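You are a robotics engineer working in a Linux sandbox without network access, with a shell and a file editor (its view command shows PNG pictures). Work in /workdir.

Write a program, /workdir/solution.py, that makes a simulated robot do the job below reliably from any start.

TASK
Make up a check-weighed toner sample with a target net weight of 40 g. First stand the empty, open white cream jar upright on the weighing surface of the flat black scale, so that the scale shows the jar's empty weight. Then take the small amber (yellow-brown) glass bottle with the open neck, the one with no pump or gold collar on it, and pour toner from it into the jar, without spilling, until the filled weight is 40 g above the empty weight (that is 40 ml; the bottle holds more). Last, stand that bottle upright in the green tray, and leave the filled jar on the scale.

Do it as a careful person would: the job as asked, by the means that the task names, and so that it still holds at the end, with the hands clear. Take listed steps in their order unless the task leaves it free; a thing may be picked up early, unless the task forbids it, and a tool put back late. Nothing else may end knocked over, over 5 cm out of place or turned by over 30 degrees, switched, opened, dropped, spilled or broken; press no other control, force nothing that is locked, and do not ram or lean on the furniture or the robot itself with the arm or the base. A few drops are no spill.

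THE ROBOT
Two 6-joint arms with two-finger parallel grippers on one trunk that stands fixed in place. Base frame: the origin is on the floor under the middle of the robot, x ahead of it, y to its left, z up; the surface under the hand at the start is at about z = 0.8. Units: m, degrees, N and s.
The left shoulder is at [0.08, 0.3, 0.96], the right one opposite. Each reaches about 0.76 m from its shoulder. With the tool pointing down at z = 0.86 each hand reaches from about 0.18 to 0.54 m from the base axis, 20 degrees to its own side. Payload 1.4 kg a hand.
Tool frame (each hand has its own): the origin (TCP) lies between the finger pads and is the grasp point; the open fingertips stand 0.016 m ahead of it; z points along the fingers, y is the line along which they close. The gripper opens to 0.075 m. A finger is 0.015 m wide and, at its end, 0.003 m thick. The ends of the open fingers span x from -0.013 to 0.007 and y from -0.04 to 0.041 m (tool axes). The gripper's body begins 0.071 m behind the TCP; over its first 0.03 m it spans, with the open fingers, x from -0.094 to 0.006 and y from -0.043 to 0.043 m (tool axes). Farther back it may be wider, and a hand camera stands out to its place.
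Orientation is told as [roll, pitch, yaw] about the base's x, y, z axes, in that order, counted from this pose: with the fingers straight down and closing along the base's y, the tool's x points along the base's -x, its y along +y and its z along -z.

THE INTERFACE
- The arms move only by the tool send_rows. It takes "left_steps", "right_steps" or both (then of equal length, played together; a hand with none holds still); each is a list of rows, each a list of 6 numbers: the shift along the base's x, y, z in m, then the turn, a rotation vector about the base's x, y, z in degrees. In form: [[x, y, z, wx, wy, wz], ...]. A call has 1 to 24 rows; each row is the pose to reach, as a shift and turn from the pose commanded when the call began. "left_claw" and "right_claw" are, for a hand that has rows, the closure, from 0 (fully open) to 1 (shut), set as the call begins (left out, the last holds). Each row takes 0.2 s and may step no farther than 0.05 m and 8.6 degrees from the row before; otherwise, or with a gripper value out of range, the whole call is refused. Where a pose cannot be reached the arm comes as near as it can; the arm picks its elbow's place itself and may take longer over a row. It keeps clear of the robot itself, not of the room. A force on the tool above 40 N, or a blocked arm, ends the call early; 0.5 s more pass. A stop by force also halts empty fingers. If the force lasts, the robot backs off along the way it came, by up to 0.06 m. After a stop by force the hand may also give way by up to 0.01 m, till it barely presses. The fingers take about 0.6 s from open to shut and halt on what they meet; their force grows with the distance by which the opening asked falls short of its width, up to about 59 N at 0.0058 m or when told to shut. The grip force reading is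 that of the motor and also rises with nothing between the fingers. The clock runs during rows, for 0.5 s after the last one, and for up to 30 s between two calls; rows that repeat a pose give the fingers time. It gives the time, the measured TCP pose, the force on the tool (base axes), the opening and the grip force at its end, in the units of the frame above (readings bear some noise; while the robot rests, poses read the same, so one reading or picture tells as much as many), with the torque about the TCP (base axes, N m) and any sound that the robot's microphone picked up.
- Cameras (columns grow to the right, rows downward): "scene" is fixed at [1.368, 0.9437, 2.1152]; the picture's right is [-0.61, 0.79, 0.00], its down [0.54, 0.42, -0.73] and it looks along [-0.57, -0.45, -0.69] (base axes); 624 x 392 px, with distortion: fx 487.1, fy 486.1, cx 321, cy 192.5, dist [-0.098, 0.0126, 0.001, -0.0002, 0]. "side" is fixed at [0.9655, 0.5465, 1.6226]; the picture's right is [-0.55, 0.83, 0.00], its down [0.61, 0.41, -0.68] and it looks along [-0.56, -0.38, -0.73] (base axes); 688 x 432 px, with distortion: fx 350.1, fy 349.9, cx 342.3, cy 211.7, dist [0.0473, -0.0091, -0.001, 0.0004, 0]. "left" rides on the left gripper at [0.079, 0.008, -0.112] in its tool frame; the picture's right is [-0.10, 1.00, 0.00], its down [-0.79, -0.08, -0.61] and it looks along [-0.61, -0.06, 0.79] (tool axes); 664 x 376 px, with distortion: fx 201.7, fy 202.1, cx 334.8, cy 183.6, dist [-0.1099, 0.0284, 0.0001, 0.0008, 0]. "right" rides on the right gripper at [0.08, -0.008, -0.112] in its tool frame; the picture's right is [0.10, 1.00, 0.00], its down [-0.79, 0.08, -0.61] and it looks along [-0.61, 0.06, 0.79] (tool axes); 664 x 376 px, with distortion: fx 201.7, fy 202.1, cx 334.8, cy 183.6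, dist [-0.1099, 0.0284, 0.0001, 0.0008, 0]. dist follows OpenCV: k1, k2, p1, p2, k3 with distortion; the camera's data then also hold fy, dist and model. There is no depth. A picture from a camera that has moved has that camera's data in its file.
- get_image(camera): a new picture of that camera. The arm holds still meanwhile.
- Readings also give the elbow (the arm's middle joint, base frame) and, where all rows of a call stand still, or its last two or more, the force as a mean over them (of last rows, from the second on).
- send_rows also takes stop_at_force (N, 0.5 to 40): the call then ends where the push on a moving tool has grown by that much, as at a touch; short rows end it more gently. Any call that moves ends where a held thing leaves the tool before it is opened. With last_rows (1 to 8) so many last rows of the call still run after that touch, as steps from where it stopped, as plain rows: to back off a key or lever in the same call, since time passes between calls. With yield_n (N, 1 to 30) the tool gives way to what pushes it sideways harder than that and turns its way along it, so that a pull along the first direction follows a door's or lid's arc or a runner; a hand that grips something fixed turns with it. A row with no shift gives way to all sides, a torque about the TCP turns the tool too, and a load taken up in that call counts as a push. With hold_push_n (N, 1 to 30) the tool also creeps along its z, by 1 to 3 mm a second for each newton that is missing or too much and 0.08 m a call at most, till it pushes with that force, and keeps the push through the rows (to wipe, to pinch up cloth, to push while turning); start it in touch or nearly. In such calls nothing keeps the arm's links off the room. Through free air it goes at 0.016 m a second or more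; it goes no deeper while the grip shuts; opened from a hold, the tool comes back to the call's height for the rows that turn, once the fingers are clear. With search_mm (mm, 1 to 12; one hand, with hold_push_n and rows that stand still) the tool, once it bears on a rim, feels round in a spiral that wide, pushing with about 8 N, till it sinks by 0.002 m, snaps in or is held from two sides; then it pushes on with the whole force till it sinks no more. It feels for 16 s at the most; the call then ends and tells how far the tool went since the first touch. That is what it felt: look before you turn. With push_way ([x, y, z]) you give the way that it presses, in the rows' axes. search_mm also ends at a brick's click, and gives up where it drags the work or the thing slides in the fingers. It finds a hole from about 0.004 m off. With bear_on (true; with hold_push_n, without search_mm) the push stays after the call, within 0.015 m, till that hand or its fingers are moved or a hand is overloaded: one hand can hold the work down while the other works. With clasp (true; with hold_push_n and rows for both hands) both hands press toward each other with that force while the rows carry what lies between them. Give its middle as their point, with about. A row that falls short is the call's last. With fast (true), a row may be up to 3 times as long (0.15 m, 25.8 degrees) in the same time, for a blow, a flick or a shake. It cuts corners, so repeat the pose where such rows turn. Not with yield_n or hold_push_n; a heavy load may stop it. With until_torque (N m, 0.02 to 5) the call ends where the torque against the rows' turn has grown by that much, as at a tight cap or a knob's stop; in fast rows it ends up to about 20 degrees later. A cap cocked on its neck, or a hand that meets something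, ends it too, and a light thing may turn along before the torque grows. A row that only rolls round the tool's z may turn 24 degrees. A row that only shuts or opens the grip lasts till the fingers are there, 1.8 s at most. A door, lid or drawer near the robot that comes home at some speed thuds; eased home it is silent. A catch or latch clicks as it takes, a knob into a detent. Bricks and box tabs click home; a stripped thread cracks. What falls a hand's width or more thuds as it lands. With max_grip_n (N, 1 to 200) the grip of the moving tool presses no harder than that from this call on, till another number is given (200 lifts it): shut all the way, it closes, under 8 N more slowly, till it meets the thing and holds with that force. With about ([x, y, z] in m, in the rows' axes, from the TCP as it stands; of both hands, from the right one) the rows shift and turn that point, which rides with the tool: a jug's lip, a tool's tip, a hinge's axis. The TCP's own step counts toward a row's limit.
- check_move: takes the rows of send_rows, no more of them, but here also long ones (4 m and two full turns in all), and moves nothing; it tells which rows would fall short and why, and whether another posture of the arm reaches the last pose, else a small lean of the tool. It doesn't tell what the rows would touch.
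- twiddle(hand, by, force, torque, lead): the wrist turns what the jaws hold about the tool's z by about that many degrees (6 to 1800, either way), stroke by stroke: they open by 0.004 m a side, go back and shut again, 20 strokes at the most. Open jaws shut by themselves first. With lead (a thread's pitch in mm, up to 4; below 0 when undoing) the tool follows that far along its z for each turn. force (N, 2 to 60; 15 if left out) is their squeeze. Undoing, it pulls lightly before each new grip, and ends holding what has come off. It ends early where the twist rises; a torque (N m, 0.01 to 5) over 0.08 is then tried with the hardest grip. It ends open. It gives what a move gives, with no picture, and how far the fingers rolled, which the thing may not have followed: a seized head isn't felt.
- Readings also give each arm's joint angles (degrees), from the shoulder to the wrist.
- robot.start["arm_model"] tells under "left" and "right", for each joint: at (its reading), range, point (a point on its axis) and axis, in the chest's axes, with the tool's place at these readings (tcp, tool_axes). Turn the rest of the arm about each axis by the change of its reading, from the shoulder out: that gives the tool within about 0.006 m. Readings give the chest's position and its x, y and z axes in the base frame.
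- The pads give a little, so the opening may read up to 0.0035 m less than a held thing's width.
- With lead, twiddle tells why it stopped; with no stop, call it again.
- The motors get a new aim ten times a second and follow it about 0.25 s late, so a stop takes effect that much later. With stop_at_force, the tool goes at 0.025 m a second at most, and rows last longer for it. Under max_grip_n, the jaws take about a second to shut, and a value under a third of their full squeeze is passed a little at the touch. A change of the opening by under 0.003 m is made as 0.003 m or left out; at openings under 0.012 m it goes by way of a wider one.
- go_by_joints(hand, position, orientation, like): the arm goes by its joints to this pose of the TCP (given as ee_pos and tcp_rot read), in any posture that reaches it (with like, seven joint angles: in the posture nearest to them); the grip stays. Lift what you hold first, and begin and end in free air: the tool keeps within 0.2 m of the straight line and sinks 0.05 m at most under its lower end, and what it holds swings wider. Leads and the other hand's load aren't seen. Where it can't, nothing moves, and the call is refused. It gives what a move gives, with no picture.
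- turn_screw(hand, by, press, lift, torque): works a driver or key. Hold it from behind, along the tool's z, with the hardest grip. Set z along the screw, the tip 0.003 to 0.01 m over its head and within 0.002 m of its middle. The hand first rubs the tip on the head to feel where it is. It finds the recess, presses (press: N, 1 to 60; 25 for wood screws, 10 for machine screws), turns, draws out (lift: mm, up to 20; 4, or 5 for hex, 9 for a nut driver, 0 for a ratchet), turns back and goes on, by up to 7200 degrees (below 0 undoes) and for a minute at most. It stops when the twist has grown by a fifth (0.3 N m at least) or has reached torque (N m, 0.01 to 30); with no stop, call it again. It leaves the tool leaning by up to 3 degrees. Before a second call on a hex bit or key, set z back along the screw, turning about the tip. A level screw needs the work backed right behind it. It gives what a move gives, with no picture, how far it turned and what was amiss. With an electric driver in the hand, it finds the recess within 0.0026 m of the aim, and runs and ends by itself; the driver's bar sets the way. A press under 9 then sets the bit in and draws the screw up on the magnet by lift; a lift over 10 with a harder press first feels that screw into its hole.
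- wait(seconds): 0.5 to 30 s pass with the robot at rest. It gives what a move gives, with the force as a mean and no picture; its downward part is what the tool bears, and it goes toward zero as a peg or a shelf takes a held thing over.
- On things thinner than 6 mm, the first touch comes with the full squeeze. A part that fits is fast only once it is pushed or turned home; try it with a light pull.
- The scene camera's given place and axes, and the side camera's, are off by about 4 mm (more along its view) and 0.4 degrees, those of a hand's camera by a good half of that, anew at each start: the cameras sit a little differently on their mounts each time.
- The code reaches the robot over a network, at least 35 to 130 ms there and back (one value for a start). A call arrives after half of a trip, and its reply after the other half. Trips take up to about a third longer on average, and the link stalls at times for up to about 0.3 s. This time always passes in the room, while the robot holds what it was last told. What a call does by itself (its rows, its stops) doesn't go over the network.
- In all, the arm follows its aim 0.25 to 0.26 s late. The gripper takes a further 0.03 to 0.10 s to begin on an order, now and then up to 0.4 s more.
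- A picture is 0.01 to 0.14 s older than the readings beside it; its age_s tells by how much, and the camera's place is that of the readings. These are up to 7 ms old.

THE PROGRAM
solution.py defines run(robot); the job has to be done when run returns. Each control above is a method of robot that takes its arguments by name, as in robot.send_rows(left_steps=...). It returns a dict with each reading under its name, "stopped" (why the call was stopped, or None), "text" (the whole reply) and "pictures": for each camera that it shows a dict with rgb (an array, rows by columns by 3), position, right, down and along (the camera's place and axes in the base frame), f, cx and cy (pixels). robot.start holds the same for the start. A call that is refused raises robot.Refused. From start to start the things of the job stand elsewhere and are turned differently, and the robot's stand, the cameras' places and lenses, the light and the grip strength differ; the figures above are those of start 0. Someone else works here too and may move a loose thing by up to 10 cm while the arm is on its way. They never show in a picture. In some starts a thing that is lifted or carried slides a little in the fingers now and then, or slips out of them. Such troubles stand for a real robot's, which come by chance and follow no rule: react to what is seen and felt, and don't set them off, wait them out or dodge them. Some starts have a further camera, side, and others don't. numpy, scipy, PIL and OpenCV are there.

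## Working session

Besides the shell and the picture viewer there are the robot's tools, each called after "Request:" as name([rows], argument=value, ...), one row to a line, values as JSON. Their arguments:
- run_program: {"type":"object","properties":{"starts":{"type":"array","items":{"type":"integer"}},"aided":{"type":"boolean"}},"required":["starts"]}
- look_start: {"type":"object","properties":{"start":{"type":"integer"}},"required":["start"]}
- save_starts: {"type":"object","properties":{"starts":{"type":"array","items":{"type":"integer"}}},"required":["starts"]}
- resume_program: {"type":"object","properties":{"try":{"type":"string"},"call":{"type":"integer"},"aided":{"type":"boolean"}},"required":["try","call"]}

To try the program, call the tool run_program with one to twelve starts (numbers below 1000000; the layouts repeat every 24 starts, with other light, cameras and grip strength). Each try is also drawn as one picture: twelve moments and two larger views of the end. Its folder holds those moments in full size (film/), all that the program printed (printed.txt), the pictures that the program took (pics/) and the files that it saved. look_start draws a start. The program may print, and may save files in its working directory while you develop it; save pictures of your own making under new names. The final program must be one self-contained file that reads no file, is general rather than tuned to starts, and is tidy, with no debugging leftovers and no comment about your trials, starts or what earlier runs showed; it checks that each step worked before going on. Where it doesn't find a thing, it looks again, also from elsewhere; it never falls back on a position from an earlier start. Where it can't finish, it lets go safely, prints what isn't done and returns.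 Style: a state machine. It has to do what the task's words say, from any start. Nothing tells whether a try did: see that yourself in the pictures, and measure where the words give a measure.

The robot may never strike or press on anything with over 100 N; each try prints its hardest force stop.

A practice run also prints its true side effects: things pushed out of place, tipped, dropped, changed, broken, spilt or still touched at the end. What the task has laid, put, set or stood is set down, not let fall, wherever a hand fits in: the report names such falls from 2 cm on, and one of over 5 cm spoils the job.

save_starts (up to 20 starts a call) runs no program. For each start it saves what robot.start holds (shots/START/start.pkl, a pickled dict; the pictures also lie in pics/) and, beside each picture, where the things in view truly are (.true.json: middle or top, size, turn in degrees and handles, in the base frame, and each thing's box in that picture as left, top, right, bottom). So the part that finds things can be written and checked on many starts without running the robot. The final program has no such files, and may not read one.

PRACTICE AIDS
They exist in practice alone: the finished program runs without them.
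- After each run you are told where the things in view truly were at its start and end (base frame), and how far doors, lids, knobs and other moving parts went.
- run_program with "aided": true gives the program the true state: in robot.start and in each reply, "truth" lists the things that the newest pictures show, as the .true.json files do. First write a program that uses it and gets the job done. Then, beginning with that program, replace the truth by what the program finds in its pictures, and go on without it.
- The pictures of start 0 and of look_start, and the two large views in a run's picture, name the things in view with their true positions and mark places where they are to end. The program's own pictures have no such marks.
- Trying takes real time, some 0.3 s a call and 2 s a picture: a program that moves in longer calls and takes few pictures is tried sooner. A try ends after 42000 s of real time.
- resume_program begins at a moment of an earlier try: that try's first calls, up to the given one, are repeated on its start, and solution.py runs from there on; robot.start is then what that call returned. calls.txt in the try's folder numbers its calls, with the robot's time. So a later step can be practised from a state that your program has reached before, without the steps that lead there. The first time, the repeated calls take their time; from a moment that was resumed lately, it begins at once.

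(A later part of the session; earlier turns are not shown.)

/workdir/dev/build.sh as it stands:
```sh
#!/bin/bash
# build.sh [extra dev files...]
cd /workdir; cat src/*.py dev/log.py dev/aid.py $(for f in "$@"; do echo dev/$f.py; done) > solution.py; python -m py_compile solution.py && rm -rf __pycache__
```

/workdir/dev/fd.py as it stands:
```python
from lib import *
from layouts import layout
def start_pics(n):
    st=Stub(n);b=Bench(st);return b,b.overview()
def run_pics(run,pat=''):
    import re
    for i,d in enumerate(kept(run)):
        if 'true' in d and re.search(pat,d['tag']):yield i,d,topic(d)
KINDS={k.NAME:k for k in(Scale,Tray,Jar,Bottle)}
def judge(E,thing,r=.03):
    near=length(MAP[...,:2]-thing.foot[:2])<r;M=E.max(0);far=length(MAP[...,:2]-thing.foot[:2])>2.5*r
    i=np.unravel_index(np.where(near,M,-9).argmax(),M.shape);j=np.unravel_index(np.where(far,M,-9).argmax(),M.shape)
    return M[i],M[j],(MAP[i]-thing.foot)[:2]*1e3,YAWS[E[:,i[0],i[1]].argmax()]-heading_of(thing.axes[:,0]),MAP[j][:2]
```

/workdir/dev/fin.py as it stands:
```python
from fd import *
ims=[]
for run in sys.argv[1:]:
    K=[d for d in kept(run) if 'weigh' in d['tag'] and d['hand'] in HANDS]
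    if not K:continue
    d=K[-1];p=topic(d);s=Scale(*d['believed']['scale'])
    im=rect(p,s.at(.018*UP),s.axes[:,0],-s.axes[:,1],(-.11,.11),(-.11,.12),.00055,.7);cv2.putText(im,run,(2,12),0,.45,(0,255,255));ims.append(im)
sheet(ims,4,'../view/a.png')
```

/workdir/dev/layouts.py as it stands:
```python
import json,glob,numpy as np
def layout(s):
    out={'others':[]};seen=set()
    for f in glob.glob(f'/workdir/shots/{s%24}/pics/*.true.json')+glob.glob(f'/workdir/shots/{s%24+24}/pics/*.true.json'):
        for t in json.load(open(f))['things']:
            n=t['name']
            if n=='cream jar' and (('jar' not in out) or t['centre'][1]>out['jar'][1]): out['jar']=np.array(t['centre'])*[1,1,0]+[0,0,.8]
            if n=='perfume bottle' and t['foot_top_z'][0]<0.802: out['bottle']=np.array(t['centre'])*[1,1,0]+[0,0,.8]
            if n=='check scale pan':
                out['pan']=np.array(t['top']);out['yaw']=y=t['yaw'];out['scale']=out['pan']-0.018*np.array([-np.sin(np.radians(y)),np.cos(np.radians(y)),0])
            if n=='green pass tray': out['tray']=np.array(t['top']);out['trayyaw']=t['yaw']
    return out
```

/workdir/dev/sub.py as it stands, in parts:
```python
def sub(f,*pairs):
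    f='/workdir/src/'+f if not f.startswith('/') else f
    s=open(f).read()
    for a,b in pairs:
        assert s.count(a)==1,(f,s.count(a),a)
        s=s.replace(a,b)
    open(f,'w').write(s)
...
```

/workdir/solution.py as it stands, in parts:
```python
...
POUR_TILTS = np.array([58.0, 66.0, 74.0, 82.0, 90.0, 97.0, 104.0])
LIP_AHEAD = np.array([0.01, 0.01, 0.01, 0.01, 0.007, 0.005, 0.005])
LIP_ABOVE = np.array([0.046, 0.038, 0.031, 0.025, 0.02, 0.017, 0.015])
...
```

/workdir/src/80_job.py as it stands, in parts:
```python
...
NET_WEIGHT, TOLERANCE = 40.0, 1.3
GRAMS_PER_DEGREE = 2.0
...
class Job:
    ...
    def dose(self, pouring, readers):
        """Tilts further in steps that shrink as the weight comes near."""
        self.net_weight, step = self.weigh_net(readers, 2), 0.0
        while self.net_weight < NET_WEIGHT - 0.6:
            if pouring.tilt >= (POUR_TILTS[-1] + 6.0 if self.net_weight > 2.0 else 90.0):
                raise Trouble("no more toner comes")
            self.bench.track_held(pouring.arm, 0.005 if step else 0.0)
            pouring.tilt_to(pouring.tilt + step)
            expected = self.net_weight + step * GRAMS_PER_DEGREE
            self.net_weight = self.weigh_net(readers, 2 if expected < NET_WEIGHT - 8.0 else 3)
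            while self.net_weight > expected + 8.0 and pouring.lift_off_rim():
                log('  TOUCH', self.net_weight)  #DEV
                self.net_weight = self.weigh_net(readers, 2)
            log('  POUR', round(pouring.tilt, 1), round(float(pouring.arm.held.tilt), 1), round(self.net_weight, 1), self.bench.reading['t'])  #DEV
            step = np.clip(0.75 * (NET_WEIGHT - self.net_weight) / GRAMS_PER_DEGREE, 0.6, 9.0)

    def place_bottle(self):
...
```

View /workdir/view/a.png

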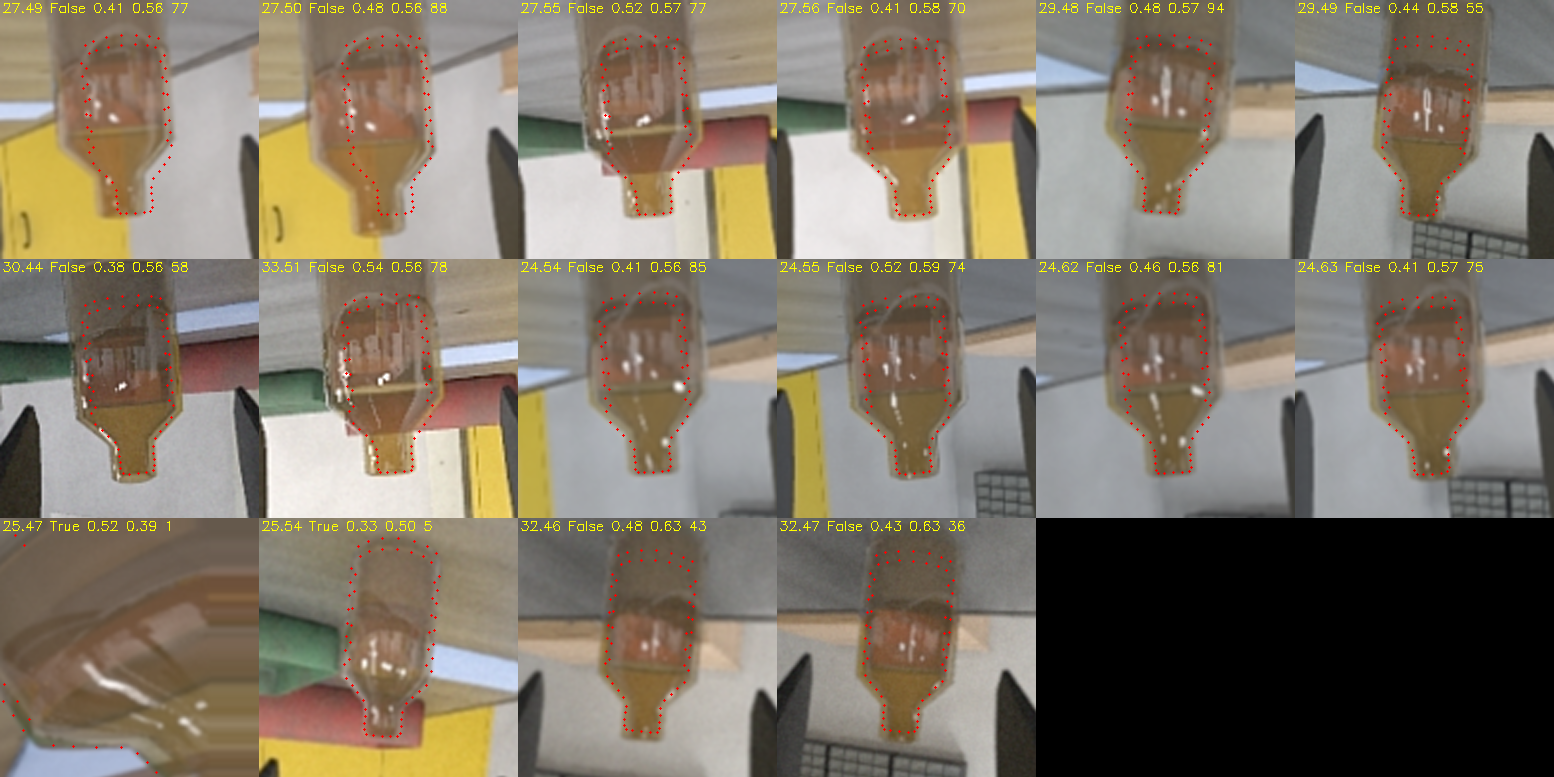

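```bash
cd /workdir/dev && python - <<'E'
from sub import *
sub('50_planning',('LIP_AHEAD = np.array([0.01, 0.01, 0.01, 0.01, 0.007, 0.005, 0.005])','LIP_AHEAD = np.array([0.009, 0.009, 0.009, 0.007, 0.002, 0.0, 0.0])'))
sub('80_job',('''            step = np.clip(0.75 * (NET_WEIGHT - self.net_weight) / GRAMS_PER_DEGREE, 0.6, 9.0)
''','''            longest = 9.0 if pouring.tilt < 80.0 else 4.0
            step = np.clip(0.75 * (NET_WEIGHT - self.net_weight) / GRAMS_PER_DEGREE, 0.6, longest)
'''))
E
cat sub.py; grep -n 'LIP_AHEAD =' ../src/*.py; grep -n longest ../src/80_job.py
cat > final.sh <<'E'
#!/bin/bash
cd /workdir; cat src/*.py | grep -v '#DEV$' > solution.py; python -m py_compile solution.py && rm -rf __pycache__
E
chmod +x final.sh; ./build.sh; python fake.py 3 | tail -3
```

```text
def sub(f,*pairs):
    f='/workdir/src/'+f if not f.startswith('/') else f
    s=open(f).read()
    for a,b in pairs:
        assert s.count(a)==1,(f,s.count(a),a)
        s=s.replace(a,b)
    open(f,'w').write(s)
def between(f,a,b,new):
    f='/workdir/src/'+f if not f.startswith('/') else f
    s=open(f).read();i=s.index(a);j=s.index(b,i+1) if b else len(s)
    open(f,'w').write(s[:i]+new+s[j:])
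../src/50_planning.py:13:LIP_AHEAD = np.array([0.01, 0.01, 0.01, 0.01, 0.007, 0.005, 0.005])
The empty jar weighs 40 g.
Done: the jar on the scale holds 40 g, and the bottle stands in the tray.
3 sim 237.3 cpu 10Traceback (most recent call last):
  File "<stdin>", line 2, in <module>
  File "/workdir/dev/sub.py", line 3, in sub
    s=open(f).read()
      ~~~~^^^
FileNotFoundError: [Errno 2] No such file or directory: '/workdir/src/50_planning'
```

```bash
cd /workdir/dev && python - <<'E'
from sub import *
sub('50_planning.py',('LIP_AHEAD = np.array([0.01, 0.01, 0.01, 0.01, 0.007, 0.005, 0.005])','LIP_AHEAD = np.array([0.009, 0.009, 0.009, 0.007, 0.002, 0.0, 0.0])'))
sub('80_job.py',('''            step = np.clip(0.75 * (NET_WEIGHT - self.net_weight) / GRAMS_PER_DEGREE, 0.6, 9.0)
''','''            longest = 9.0 if pouring.tilt < 80.0 else 4.0
            step = np.clip(0.75 * (NET_WEIGHT - self.net_weight) / GRAMS_PER_DEGREE, 0.6, longest)
'''))
E
grep -n 'LIP_AHEAD =' ../src/*.py; grep -n longest ../src/80_job.py; ./build.sh; python fake.py 3 | tail -3
```

```text
../src/50_planning.py:13:LIP_AHEAD = np.array([0.009, 0.009, 0.009, 0.007, 0.002, 0.0, 0.0])
204:            longest = 9.0 if pouring.tilt < 80.0 else 4.0
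205:            step = np.clip(0.75 * (NET_WEIGHT - self.net_weight) / GRAMS_PER_DEGREE, 0.6, longest)
The empty jar weighs 40 g.
Done: the jar on the scale holds 40 g, and the bottle stands in the tray.
3 sim 236.0 cpu 9
```

Request:
run_program(starts=[50,51,52,53,54,55,57,58], aided=true)

```text
start 50: the program ran to its end; ended at 406 s after 359 calls; force stops 0; side effects: none; picture: runs/016_start50/film.png
truly, at the start (base frame, m): cream jar middle [0.452, -0.266, 0.828], turned -168.0 degrees; check scale pan top [0.483, 0.035, 0.818], turned -91.0 degrees; perfume bottle middle [0.494, 0.3, 0.844], turned -10.0 degrees; green pass tray top [0.75, 0.078, 0.804], turned 179.0 degrees; bottle collar middle [0.654, -0.264, 0.892], turned -121.0 degrees; crimped bottle middle [0.654, -0.264, 0.851], turned -121.0 degrees; perfume bottle middle [0.646, -0.409, 0.848], turned 71.0 degrees; check scale middle [0.465, 0.035, 0.809], turned -91.0 degrees; check scale tare button middle [0.378, -0.018, 0.819], slid to -0.0 (shut 0.0, open 0.002); bottle collar middle [0.657, -0.134, 0.892], turned -173.0 degrees; crimped bottle middle [0.657, -0.134, 0.851], turned -173.0 degrees; collar tray middle [0.69, -0.2, 0.817], turned -91.0 degrees; perfume bottle middle [0.643, -0.529, 0.848], turned 52.0 degrees; bottle tray middle [0.685, -0.47, 0.817], turned -91.0 degrees; bottle collar middle [0.725, -0.2, 0.892], turned -15.0 degrees; crimped bottle middle [0.725, -0.2, 0.851], turned -15.0 degrees
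truly, at the end (base frame, m): cream jar middle [0.49, 0.039, 0.846], turned -134.0 degrees; check scale pan top [0.483, 0.035, 0.818], turned -91.0 degrees; perfume bottle middle [0.689, 0.095, 0.848], turned -27.0 degrees; green pass tray top [0.75, 0.078, 0.804], turned 179.0 degrees; perfume bottle middle [0.643, -0.529, 0.848], turned 52.0 degrees; perfume bottle middle [0.646, -0.409, 0.848], turned 71.0 degrees; jar lid middle [0.63, -0.679, 0.851], turned 60.0 degrees; cream jar middle [0.63, -0.679, 0.828], turned 60.0 degrees; bottle tray middle [0.685, -0.47, 0.817], turned -91.0 degrees; bottle collar middle [0.654, -0.264, 0.892], turned -121.0 degrees
truly, parts that move: check scale tare button slides from 0 (shut) to 2 (open) mm: -0 at the start, -0 to -0 on the way, -0 at the end
The empty jar weighs 40 g.
pour: the display could not be read
Done: the jar on the scale holds 40 g, and the bottle stands in the tray.

start 51: the program ran to its end; ended at 743 s after 528 calls; force stops 0; side effects: used bottle tipped; spilled 34 ml or g; used bottle was dropped, not set down; something was spilt; picture: runs/016_start51/film.png
truly, at the start (base frame, m): cream jar middle [0.373, -0.13, 0.828], turned 21.0 degrees; check scale pan top [0.501, 0.095, 0.818], turned -92.0 degrees; perfume bottle middle [0.424, 0.402, 0.844], turned -110.0 degrees; green pass tray top [0.764, 0.112, 0.804], turned 6.0 degrees; check scale middle [0.483, 0.095, 0.809], turned -92.0 degrees; check scale tare button middle [0.395, 0.043, 0.819], slid to -0.0 (shut 0.0, open 0.002); perfume bottle middle [0.659, -0.351, 0.848], turned 71.0 degrees; bottle collar middle [0.669, -0.206, 0.892], turned -121.0 degrees; crimped bottle middle [0.669,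 -0.206, 0.851], turned -121.0 degrees; perfume bottle middle [0.655, -0.471, 0.848], turned 51.0 degrees; bottle tray middle [0.697, -0.412, 0.817], turned -92.0 degrees; perfume bottle middle [0.739, -0.353, 0.848], turned 176.0 degrees; collar tray middle [0.706, -0.142, 0.817], turned -92.0 degrees; bottle collar middle [0.673, -0.076, 0.892], turned -174.0 degrees; crimped bottle middle [0.673, -0.076, 0.851], turned -174.0 degrees; wiping cloth middle [0.757, 0.377, 0.801], its own corners [[0.805, 0.476, 0.801], [0.804, 0.475, 0.803], [0.795, 0.278, 0.803], [0.797, 0.276, 0.801]], 54% lying open
truly, at the end (base frame, m): cream jar middle [0.495, 0.071, 0.846], turned 43.0 degrees; check scale pan top [0.501, 0.095, 0.818], turned -92.0 degrees; perfume bottle middle [0.468, 0.28, 0.821], turned 120.0 degrees; green pass tray top [0.764, 0.112, 0.804], turned 6.0 degrees; jar lid middle [0.641, -0.62, 0.851], turned 59.0 degrees; perfume bottle middle [0.655, -0.471, 0.848], turned 51.0 degrees; cream jar middle [0.641, -0.62, 0.828], turned 59.0 degrees; perfume bottle middle [0.659, -0.351, 0.848], turned 71.0 degrees
truly, parts that move: check scale tare button slides from 0 (shut) to 2 (open) mm: -0 at the start, -0 to -0 on the way, -0 at the end
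place_jar: the jar slipped out of the left hand
place_jar: the jar slipped out of the left hand
The empty jar weighs 40 g.
pour: the bottle slipped out of the left hand
find_things: the bottle was not found
find_things: the bottle was not found
find_things: the bottle was not found
find_things: the bottle was not found
Not done: pouring 40 g (the jar holds 0 g); standing the bottle in the tray

start 52: the program ran to its end; ended at 392 s after 314 calls; force stops 0; side effects: none; picture: runs/016_start52/film.png
truly, at the start (base frame, m): cream jar middle [0.32, -0.169, 0.828], turned 94.0 degrees; check scale pan top [0.442, 0.027, 0.818], turned -96.0 degrees; perfume bottle middle [0.416, 0.18, 0.844], turned -44.0 degrees; green pass tray top [0.705, 0.05, 0.804], turned 170.0 degrees; bottle collar middle [0.585, -0.286, 0.892], turned -126.0 degrees; crimped bottle middle [0.585, -0.286, 0.851], turned -126.0 degrees; perfume bottle middle [0.564, -0.429, 0.848], turned 66.0 degrees; bottle collar middle [0.599, -0.157, 0.892], turned -178.0 degrees; crimped bottle middle [0.599, -0.157, 0.851], turned -178.0 degrees; collar tray middle [0.627, -0.225, 0.817], turned -96.0 degrees; bottle collar middle [0.662, -0.229, 0.892], turned -20.0 degrees; crimped bottle middle [0.662, -0.229, 0.851], turned -20.0 degrees; check scale middle [0.424, 0.029, 0.809], turned -96.0 degrees; perfume bottle middle [0.643, -0.438, 0.848], turned 171.0 degrees; bottle tray middle [0.597, -0.493, 0.817], turned -96.0 degrees; perfume bottle middle [0.55, -0.548, 0.848], turned 47.0 degrees
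truly, at the end (base frame, m): cream jar middle [0.452, 0.029, 0.846], turned 118.0 degrees; perfume bottle middle [0.682, 0.068, 0.848], turned -34.0 degrees; green pass tray top [0.705, 0.05, 0.804], turned 170.0 degrees; perfume bottle middle [0.55, -0.548, 0.848], turned 47.0 degrees; jar lid middle [0.523, -0.696, 0.851], turned 54.0 degrees; perfume bottle middle [0.564, -0.429, 0.848], turned 66.0 degrees; cream jar middle [0.523, -0.696, 0.828], turned 54.0 degrees; bottle tray middle [0.597, -0.493, 0.817], turned -96.0 degrees; perfume bottle middle [0.63, -0.557, 0.848], turned 109.0 degrees; bottle collar middle [0.585, -0.286, 0.892], turned -126.0 degrees; perfume bottle middle [0.643, -0.438, 0.848], turned 171.0 degrees; crimped bottle middle [0.585, -0.286, 0.851], turned -126.0 degrees
truly, parts that move: check scale tare button slides from 0 (shut) to 2 (open) mm: -0 at the start, -0 to -0 on the way, -0 at the end
The empty jar weighs 40 g.
Done: the jar on the scale holds 40 g, and the bottle stands in the tray.

start 53: the program ran to its end; ended at 375 s after 320 calls; force stops 0; side effects: none; picture: runs/016_start53/film.png
truly, at the start (base frame, m): cream jar middle [0.401, -0.446, 0.828], turned -69.0 degrees; check scale pan top [0.468, -0.102, 0.818], turned -96.0 degrees; perfume bottle middle [0.522, 0.146, 0.844], turned 141.0 degrees; green pass tray top [0.75, -0.083, 0.804], turned -152.0 degrees; check scale tare button middle [0.358, -0.146, 0.819], slid to -0.0 (shut 0.0, open 0.002); check scale middle [0.45, -0.1, 0.809], turned -96.0 degrees; bottle collar middle [0.627, -0.284, 0.892], turned -178.0 degrees; crimped bottle middle [0.627, -0.284, 0.851], turned -178.0 degrees; bottle collar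 middle [0.614, -0.413, 0.892], turned -125.0 degrees; crimped bottle middle [0.614, -0.413, 0.851], turned -125.0 degrees; collar tray middle [0.655, -0.352, 0.817], turned -96.0 degrees; bottle collar middle [0.69, -0.356, 0.892], turned -20.0 degrees; crimped bottle middle [0.69, -0.356, 0.851], turned -20.0 degrees; perfume bottle middle [0.594, -0.557, 0.848], turned 67.0 degrees; wiping cloth middle [0.742, 0.162, 0.801], its own corners [[0.798, 0.257, 0.801], [0.797, 0.257, 0.803], [0.774, 0.06, 0.803], [0.776, 0.059, 0.801]], 54% lying open; perfume bottle middle [0.674, -0.565, 0.848], turned 172.0 degrees
truly, at the end (base frame, m): cream jar middle [0.474, -0.099, 0.846], turned -47.0 degrees; perfume bottle middle [0.711, -0.101, 0.848], turned 129.0 degrees; green pass tray top [0.75, -0.083, 0.804], turned -152.0 degrees; perfume bottle middle [0.594, -0.557, 0.848], turned 67.0 degrees; bottle collar middle [0.614, -0.413, 0.892], turned -125.0 degrees; perfume bottle middle [0.582, -0.677, 0.848], turned 47.0 degrees; crimped bottle middle [0.614, -0.413, 0.851], turned -125.0 degrees; bottle tray middle [0.628, -0.621, 0.817], turned -96.0 degrees; perfume bottle middle [0.674, -0.565, 0.848], turned 172.0 degrees; jar lid middle [0.557, -0.825, 0.851], turned 55.0 degrees; bottle collar middle [0.627, -0.284, 0.892], turned -178.0 degrees; perfume bottle middle [0.662, -0.685, 0.848], turned 110.0 degrees; check scale tare button middle [0.358, -0.146, 0.819], slid to -0.0 (shut 0.0, open 0.002); cream jar middle [0.557, -0.825, 0.828], turned 55.0 degrees
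truly, parts that move: check scale tare button slides from 0 (shut) to 2 (open) mm: -0 at the start, -0 to -0 on the way, -0 at the end
pick_jar: the jar is not seen where it was
The empty jar weighs 40 g.
Done: the jar on the scale holds 40 g, and the bottle stands in the tray.

start 54: the program ran to its end; ended at 309 s after 284 calls; force stops 0; side effects: none; picture: runs/016_start54/film.png
truly, at the start (base frame, m): cream jar middle [0.651, -0.236, 0.828], turned 9.0 degrees; check scale pan top [0.613, -0.043, 0.818], turned -51.0 degrees; perfume bottle middle [0.43, 0.262, 0.844], turned 20.0 degrees; green pass tray top [0.746, 0.163, 0.804], turned -135.0 degrees; check scale tare button middle [0.567, -0.152, 0.819], slid to -0.0 (shut 0.0, open 0.002); wiping cloth middle [0.619, 0.338, 0.801], its own corners [[0.591, 0.444, 0.801], [0.59, 0.443, 0.803], [0.713, 0.288, 0.803], [0.716, 0.289, 0.801]], 54% lying open; check scale middle [0.599, -0.055, 0.809], turned -51.0 degrees
truly, at the end (base frame, m): cream jar middle [0.586, -0.04, 0.846], turned 30.0 degrees; check scale pan top [0.613, -0.043, 0.818], turned -51.0 degrees; perfume bottle middle [0.73, 0.152, 0.848], turned 38.0 degrees; green pass tray top [0.746, 0.163, 0.804], turned -135.0 degrees; wiping cloth middle [0.619, 0.338, 0.801], its own corners [[0.591, 0.444, 0.801], [0.59, 0.443, 0.803], [0.713, 0.288, 0.803], [0.716, 0.289, 0.801]], 54% lying open
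truly, parts that move: check scale tare button slides from 0 (shut) to 2 (open) mm: -0 at the start, -0 to -0 on the way, -0 at the end
The empty jar weighs 40 g.
Done: the jar on the scale holds 41 g, and the bottle stands in the tray.

start 55: the program ran to its end; ended at 451 s after 389 calls; force stops 0; side effects: none; picture: runs/016_start55/film.png
truly, at the start (base frame, m): cream jar middle [0.322, -0.204, 0.828], turned -7.0 degrees; check scale pan top [0.413, -0.055, 0.818], turned -95.0 degrees; perfume bottle middle [0.514, 0.089, 0.844], turned -149.0 degrees; green pass tray top [0.655, -0.04, 0.804], turned 92.0 degrees; bottle collar middle [0.565, -0.364, 0.892], turned -124.0 degrees; crimped bottle middle [0.565, -0.364, 0.851], turned -124.0 degrees; bottle collar middle [0.575, -0.235, 0.892], turned -177.0 degrees; crimped bottle middle [0.575, -0.235, 0.851], turned -177.0 degrees; collar tray middle [0.605, -0.302, 0.817], turned -95.0 degrees; check scale tare button middle [0.305, -0.102, 0.819], slid to -0.0 (shut 0.0, open 0.002); bottle collar middle [0.64, -0.305, 0.892], turned -19.0 degrees; crimped bottle middle [0.64, -0.305, 0.851], turned -19.0 degrees; perfume bottle middle [0.548, -0.508, 0.848], turned 68.0 degrees; check scale middle [0.395, -0.054, 0.809], turned -95.0 degrees; wiping cloth middle [0.683, 0.213, 0.801], its own corners [[0.737, 0.309, 0.801], [0.736, 0.309, 0.803], [0.716, 0.112, 0.803], [0.718, 0.111, 0.801]], 54% lying open; perfume bottle middle [0.627, -0.515, 0.848], turned 173.0 degrees
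truly, at the end (base frame, m): cream jar middle [0.419, -0.064, 0.846], turned 11.0 degrees; check scale pan top [0.413, -0.055, 0.818], turned -95.0 degrees; perfume bottle middle [0.642, -0.038, 0.848], turned -155.0 degrees; green pass tray top [0.655, -0.04, 0.804], turned 92.0 degrees; perfume bottle middle [0.548, -0.508, 0.848], turned 68.0 degrees; perfume bottle middle [0.538, -0.628, 0.848], turned 48.0 degrees; bottle collar middle [0.565, -0.364, 0.892], turned -124.0 degrees; bottle tray middle [0.583, -0.571, 0.817], turned -95.0 degrees; crimped bottle middle [0.565, -0.364, 0.851], turned -124.0 degrees; jar lid middle [0.515, -0.776, 0.851], turned 56.0 degrees; perfume bottle middle [0.627, -0.515, 0.848], turned 173.0 degrees; perfume bottle middle [0.617, -0.634, 0.848], turned 111.0 degrees; cream jar middle [0.515, -0.776, 0.828], turned 56.0 degrees; bottle collar middle [0.575, -0.235, 0.892], turned -177.0 degrees; bottle collar middle [0.64, -0.305, 0.892], turned -19.0 degrees; collar tray middle [0.605, -0.302, 0.817], turned -95.0 degrees
truly, parts that move: check scale tare button slides from 0 (shut) to 2 (open) mm: -0 at the start, -0 to -0 on the way, -0 at the end
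place_jar: the jar slipped out of the left hand
The empty jar weighs 40 g.
Done: the jar on the scale holds 40 g, and the bottle stands in the tray.

start 57: the program ran to its end; ended at 380 s after 331 calls; force stops 0; side effects: none; picture: runs/016_start57/film.png
truly, at the start (base frame, m): cream jar middle [0.304, -0.116, 0.828], turned -54.0 degrees; check scale pan top [0.425, 0.036, 0.818], turned -96.0 degrees; perfume bottle middle [0.39, 0.358, 0.844], turned -148.0 degrees; green pass tray top [0.694, 0.045, 0.804], turned -105.0 degrees; bottle collar middle [0.573, -0.274, 0.892], turned -125.0 degrees; crimped bottle middle [0.573, -0.274, 0.851], turned -125.0 degrees; perfume bottle middle [0.554, -0.418, 0.848], turned 67.0 degrees; bottle collar middle [0.585, -0.145, 0.892], turned -177.0 degrees; collar tray middle [0.614, -0.213, 0.817], turned -96.0 degrees; crimped bottle middle [0.585, -0.145, 0.851], turned -177.0 degrees; bottle collar middle [0.649, -0.216, 0.892], turned -19.0 degrees; crimped bottle middle [0.649, -0.216, 0.851], turned -19.0 degrees; check scale middle [0.407, 0.038, 0.809], turned -96.0 degrees; perfume bottle middle [0.634, -0.426, 0.848], turned 172.0 degrees; bottle tray middle [0.588, -0.482, 0.817], turned -96.0 degrees; perfume bottle middle [0.542, -0.538, 0.848], turned 47.0 degrees
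truly, at the end (base frame, m): cream jar middle [0.431, 0.04, 0.846], turned -98.0 degrees; perfume bottle middle [0.667, 0.046, 0.848], turned -155.0 degrees; green pass tray top [0.694, 0.045, 0.804], turned -105.0 degrees; perfume bottle middle [0.542, -0.538, 0.848], turned 47.0 degrees; jar lid middle [0.518, -0.686, 0.851], turned 55.0 degrees; perfume bottle middle [0.554, -0.418, 0.848], turned 67.0 degrees; cream jar middle [0.518, -0.686, 0.828], turned 55.0 degrees; bottle tray middle [0.588, -0.482, 0.817], turned -96.0 degrees; perfume bottle middle [0.622, -0.545, 0.848], turned 110.0 degrees; bottle collar middle [0.573, -0.274, 0.892], turned -125.0 degrees; perfume bottle middle [0.634, -0.426, 0.848], turned 172.0 degrees; crimped bottle middle [0.573, -0.274, 0.851], turned -125.0 degrees
truly, parts that move: check scale tare button slides from 0 (shut) to 2 (open) mm: -0 at the start, -0 to -0 on the way, -0 at the end
pick_jar: the jar slipped out of the left hand
pick_jar: the jar is not seen where it was
The empty jar weighs 40 g.
Done: the jar on the scale holds 40 g, and the bottle stands in the tray.

start 58: the program ran to its end; ended at 359 s after 305 calls; force stops 0; side effects: none; picture: runs/016_start58/film.png
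truly, at the start (base frame, m): cream jar middle [0.354, -0.274, 0.828], turned 149.0 degrees; check scale pan top [0.395, -0.083, 0.818], turned -90.0 degrees; perfume bottle middle [0.51, 0.161, 0.844], turned 25.0 degrees; green pass tray top [0.686, -0.065, 0.804], turned 179.0 degrees; bottle collar middle [0.571, -0.248, 0.892], turned -172.0 degrees; crimped bottle middle [0.571, -0.248, 0.851], turned -172.0 degrees; bottle collar middle [0.571, -0.378, 0.892], turned -120.0 degrees; crimped bottle middle [0.571, -0.378, 0.851], turned -120.0 degrees; check scale tare button middle [0.291, -0.138, 0.819], slid to -0.0 (shut 0.0, open 0.002); collar tray middle [0.606, -0.314, 0.817], turned -90.0 degrees; check scale middle [0.377, -0.083, 0.809], turned -90.0 degrees; bottle collar middle [0.641, -0.314, 0.892], turned -14.0 degrees; crimped bottle middle [0.641, -0.314, 0.851], turned -14.0 degrees; wiping cloth middle [0.642, 0.207, 0.801], its own corners [[0.688, 0.307, 0.801], [0.687, 0.306, 0.803], [0.684, 0.109, 0.803], [0.686, 0.107, 0.801]], 54% lying open; perfume bottle middle [0.566, -0.523, 0.848], turned 72.0 degrees; perfume bottle middle [0.646, -0.524, 0.848], turned 177.0 degrees
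truly, at the end (base frame, m): cream jar middle [0.403, -0.076, 0.846], turned 159.0 degrees; check scale pan top [0.395, -0.083, 0.818], turned -90.0 degrees; perfume bottle middle [0.672, -0.062, 0.848], turned 0.0 degrees; green pass tray top [0.686, -0.065, 0.804], turned 179.0 degrees; perfume bottle middle [0.566, -0.523, 0.848], turned 72.0 degrees; bottle collar middle [0.571, -0.378, 0.892], turned -120.0 degrees; perfume bottle middle [0.565, -0.643, 0.848], turned 53.0 degrees; crimped bottle middle [0.571, -0.378, 0.851], turned -120.0 degrees; bottle tray middle [0.606, -0.584, 0.817], turned -90.0 degrees; perfume bottle middle [0.646, -0.524, 0.848], turned 177.0 degrees; bottle collar middle [0.571, -0.248, 0.892], turned -172.0 degrees; perfume bottle middle [0.645, -0.644, 0.848], turned 116.0 degrees; bottle collar middle [0.641, -0.314, 0.892], turned -14.0 degrees; jar lid middle [0.555, -0.793, 0.851], turned 61.0 degrees; crimped bottle middle [0.571, -0.248, 0.851], turned -172.0 degrees; collar tray middle [0.606, -0.314, 0.817], turned -90.0 degrees
truly, parts that move: check scale tare button slides from 0 (shut) to 2 (open) mm: -0 at the start, -0 to -0 on the way, -0 at the end
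The empty jar weighs 40 g.
Done: the jar on the scale holds 41 g, and the bottle stands in the tray.
```

```bash
cd /workdir; grep -n -B14 -A6 'TROUBLE.*slipped' runs/016_start51/log.txt | cut -c1-200 | grep -v -E 'sight|error'; tail -qn1 runs/016*/log.txt
```

```text
122-  refit jar 0.83 1.0 [-0.   0.4  0.   0.5  0.1]
123-    track err 31 [-2.6  1.8 -0.5]
124-   l t=139.6 n=6 p=[ 0.3751 -0.1327  0.8326] miss=[ 0.5  0.9 -0.1  0.  -0.   0. ] lead=[ 1. -3. -2.] gap=0.0752 
125-  refit jar 0.83 1.0 [-0.2  0.4 -0.   1.1  0.1]
126-    track err 32 [-2.3  1.4 -1.1]
127-  off centre [ 0.0005  0.0009 -0.0009]
128-   l t=141.2 n=2 p=[ 0.3773 -0.1354  0.8338] miss=[-1.6  3.6 -1.4  0.5  0.4  0.1] lead=[ 1. -3. -2.] gap=0.0652 
129-  plan rise left 0.0 (32, 23, 99) [55. 43. 76. 28. 89.  3.]
130-   l t=144.6 n=9 p=[ 0.3742 -0.1308  0.8896] miss=[ 1.4 -0.9  3.1 -0.9 -0.6  0.2] lead=[ 1. -3. 10.] gap=0.0652 
131-    held err 33 [-5.  3. -3.] 2 1.1
132-  refit jar 0.83 1.0 [ 2.9 -0.6  0.6 -0.7  0. ]
133-STATE place_jar 144.6
134-  plan put left 0.25 (51, 10, 114) [25. 29. 87. 30. 89.  2.]
135-   l t=148.4 n=15 p=[ 0.4729 -0.001   0.9008] miss=[36.4 96.5  4.8 -0.5 -0.9 11.5] lead=[0. 0. 5.] gap=0.0252 stopped in row 10 (left hand): the held thing left the tool; the commanded pose is now
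136:TROUBLE the jar slipped out of the left hand
137-STATE recover 148.4
138-   l t=149.8 n=2 p=[ 0.4736 -0.0016  0.9012] miss=[-0.7  0.6 -0.5  0.1  0.2 -0. ] lead=[0. 0. 0.] gap=0.0748 
139-  plan rise left 0.65 (33, 81, -3) [37. 34. 77. 37. 89.  2.]
140-   l t=151.4 n=5 p=[ 0.4725 -0.0007  0.9402] miss=[ 0.4 -0.3 -1.1 -0.5 -0.5 -0.1] lead=[ 0.  0. 10.] gap=0.0748 
141-   l t=156.0 n=20 p=[0.305  0.5104 1.0221] miss=[-4.3  0.3 -5.3 -0.1  0.4  0.2] lead=[0. 0. 5.] gap=0.0748 
142-STATE find_things 156.0
--
171-   l t=182.3 n=1 p=[ 0.4506 -0.0355  0.8341] miss=[-1.4  1.4 -1.4  0.2  0.2  0.1] lead=[ 0. -4. -3.] gap=0.0748 
172-   l t=183.1 n=1 p=[ 0.4511 -0.0359  0.8342] miss=[-1.9  1.8 -1.5  0.3  0.3  0.1] lead=[-1. -3. -4.] gap=0.0748 
173-   l t=183.8 n=1 p=[ 0.4506 -0.0357  0.8338] miss=[-1.4  1.6 -1.1  0.2  0.2  0.1] lead=[-3. -1. -6.] gap=0.0748 
174-  refit jar 0.81 1.0 [-1.6 -0.3 -0.   0.4  0.1]
175-    track err 41 [-2.5  1.3 -0.4]
176-  off centre [ 0.0032 -0.0016 -0.0003]
177-   l t=185.3 n=2 p=[ 0.4506 -0.0357  0.8338] miss=[-1.4  1.6 -1.1  0.2  0.2  0.1] lead=[-3. -1. -6.] gap=0.0664 
178-  plan rise left 0.0 (42, 11, 108) [40. 38. 85. 25. 83. -9.]
179-   l t=188.7 n=9 p=[ 0.4457 -0.0312  0.891 ] miss=[ 3.4 -2.8  2.1 -1.1 -1.3  0.1] lead=[-3. -1. 10.] gap=0.0648 
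180-    held err 42 [ -4.   2. -24.] 1 2.0
181-  refit jar 0.33 1.0 [-2.4 -0.8  5.5  0.7 -0. ]
182-STATE place_jar 188.7
183-  plan put left 0.25 (51, 10, 114) [25. 29. 87. 31. 89.  2.]
184-   l t=192.5 n=9 p=[0.5068 0.0917 0.9048] miss=[-0.4  2.1  1.7 -0.3 -0.4  0.4] lead=[0. 0. 5.] gap=0.0288 stopped in row 9 (left hand): the held thing left the tool; the commanded pose is now the 
185:TROUBLE the jar slipped out of the left hand
186-STATE recover 192.5
187-   l t=193.9 n=2 p=[0.507  0.0921 0.9046] miss=[-0.2 -0.5  0.2 -0.  -0.  -0.1] lead=[0. 0. 0.] gap=0.0744 
188-  plan rise left 0.54 (41, 83, -1) [25. 29. 83. 34. 89.  2.]
189-   l t=195.4 n=5 p=[0.5054 0.0925 0.9406] miss=[ 1.3 -0.8 -0.7 -0.4 -0.8 -0.1] lead=[ 0.  0. 10.] gap=0.0744 
190-   l t=199.5 n=17 p=[0.3032 0.5121 1.0195] miss=[-2.5 -1.5 -2.6  0.2 -0.1  0. ] lead=[0. 0. 5.] gap=0.0744 
191-STATE find_things 199.5
--
229-   l t=243.9 n=6 p=[0.4264 0.4036 0.8454] miss=[-0.5  0.1 -0.6 -0.1 -0.3  0.1] lead=[ 4. -0.  3.] gap=0.0744 
230-  refit bottle 0.52 1.0 [-0.  -0.2  0.  -0.  -0. ]
231-    tint 0.7
232-    track err 55 [-1.9 -1.5  0. ]
233-  off centre [ 0.0007  0.0002 -0.0002]
234-   l t=246.6 n=2 p=[0.4283 0.4041 0.8471] miss=[-2.3 -0.4 -2.4 -0.2  0.1  0.2] lead=[ 4. -0.  3.] gap=0.0416 
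235-  plan rise left 0.0 (27, 22, 95) [-10.   1. 148. -26. 108.  16.]
236-   l t=250.0 n=9 p=[0.4218 0.4016 0.8991] miss=[ 3.8  2.1  6.1  0.3 -2.3  0.4] lead=[ 4. -0. 10.] gap=0.0416 
237-    held err 56 [-3. -2. -3.] 3 2.0
238-  refit bottle 0.52 1.0 [ 0.7 -1.   0.8  0.3 -0. ]
239-    tint 0.73
240-STATE pour 250.0
241-  plan pour [ 64.   0. -10.   0.] left 0.25 (22, 5, 86) [26. 42. 62. 65. 87. 86.]
242-   l t=254.1 n=24 p=[0.5101 0.2912 0.9773] miss=[ -26.9 -251.2  -63.6  -26.8   38.2   13.8] lead=[0. 0. 5.] gap=0.0 stopped in row 10 (left hand): the held thing left the tool; the commanded pose 
243:TROUBLE the bottle slipped out of the left hand
244-STATE recover 254.1
245-   l t=255.5 n=2 p=[0.5101 0.2913 0.9773] miss=[ 0.  -0.1 -0.   0.   0.   0. ] lead=[0. 0. 0.] gap=0.0752 
246-   l t=258.5 n=12 p=[0.2987 0.5081 1.0222] miss=[ 2.   2.5 -5.4 -0.3  0.1 -0.1] lead=[0. 0. 5.] gap=0.0752 
247-STATE find_things 258.5
248-  guess bottle [0.485 0.29  0.8  ] 0.46
249-  plan view left 0.23 (50, 112, 51) [  1.   2. 106.  38.  89.   2.]
END real 2225 cpu 38 pics 142
END real 1779 cpu 53 pics 161
END real 2006 cpu 31 pics 115
END real 2112 cpu 34 pics 119
END real 1774 cpu 28 pics 105
END real 2064 cpu 35 pics 130
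END real 1849 cpu 35 pics 119
END real 2025 cpu 32 pics 115
```

```bash
cd /workdir/dev && python fin.py 016_start50 016_start52 016_start53 016_start54 016_start55 016_start57 016_start58
```

```text
(no output)
```

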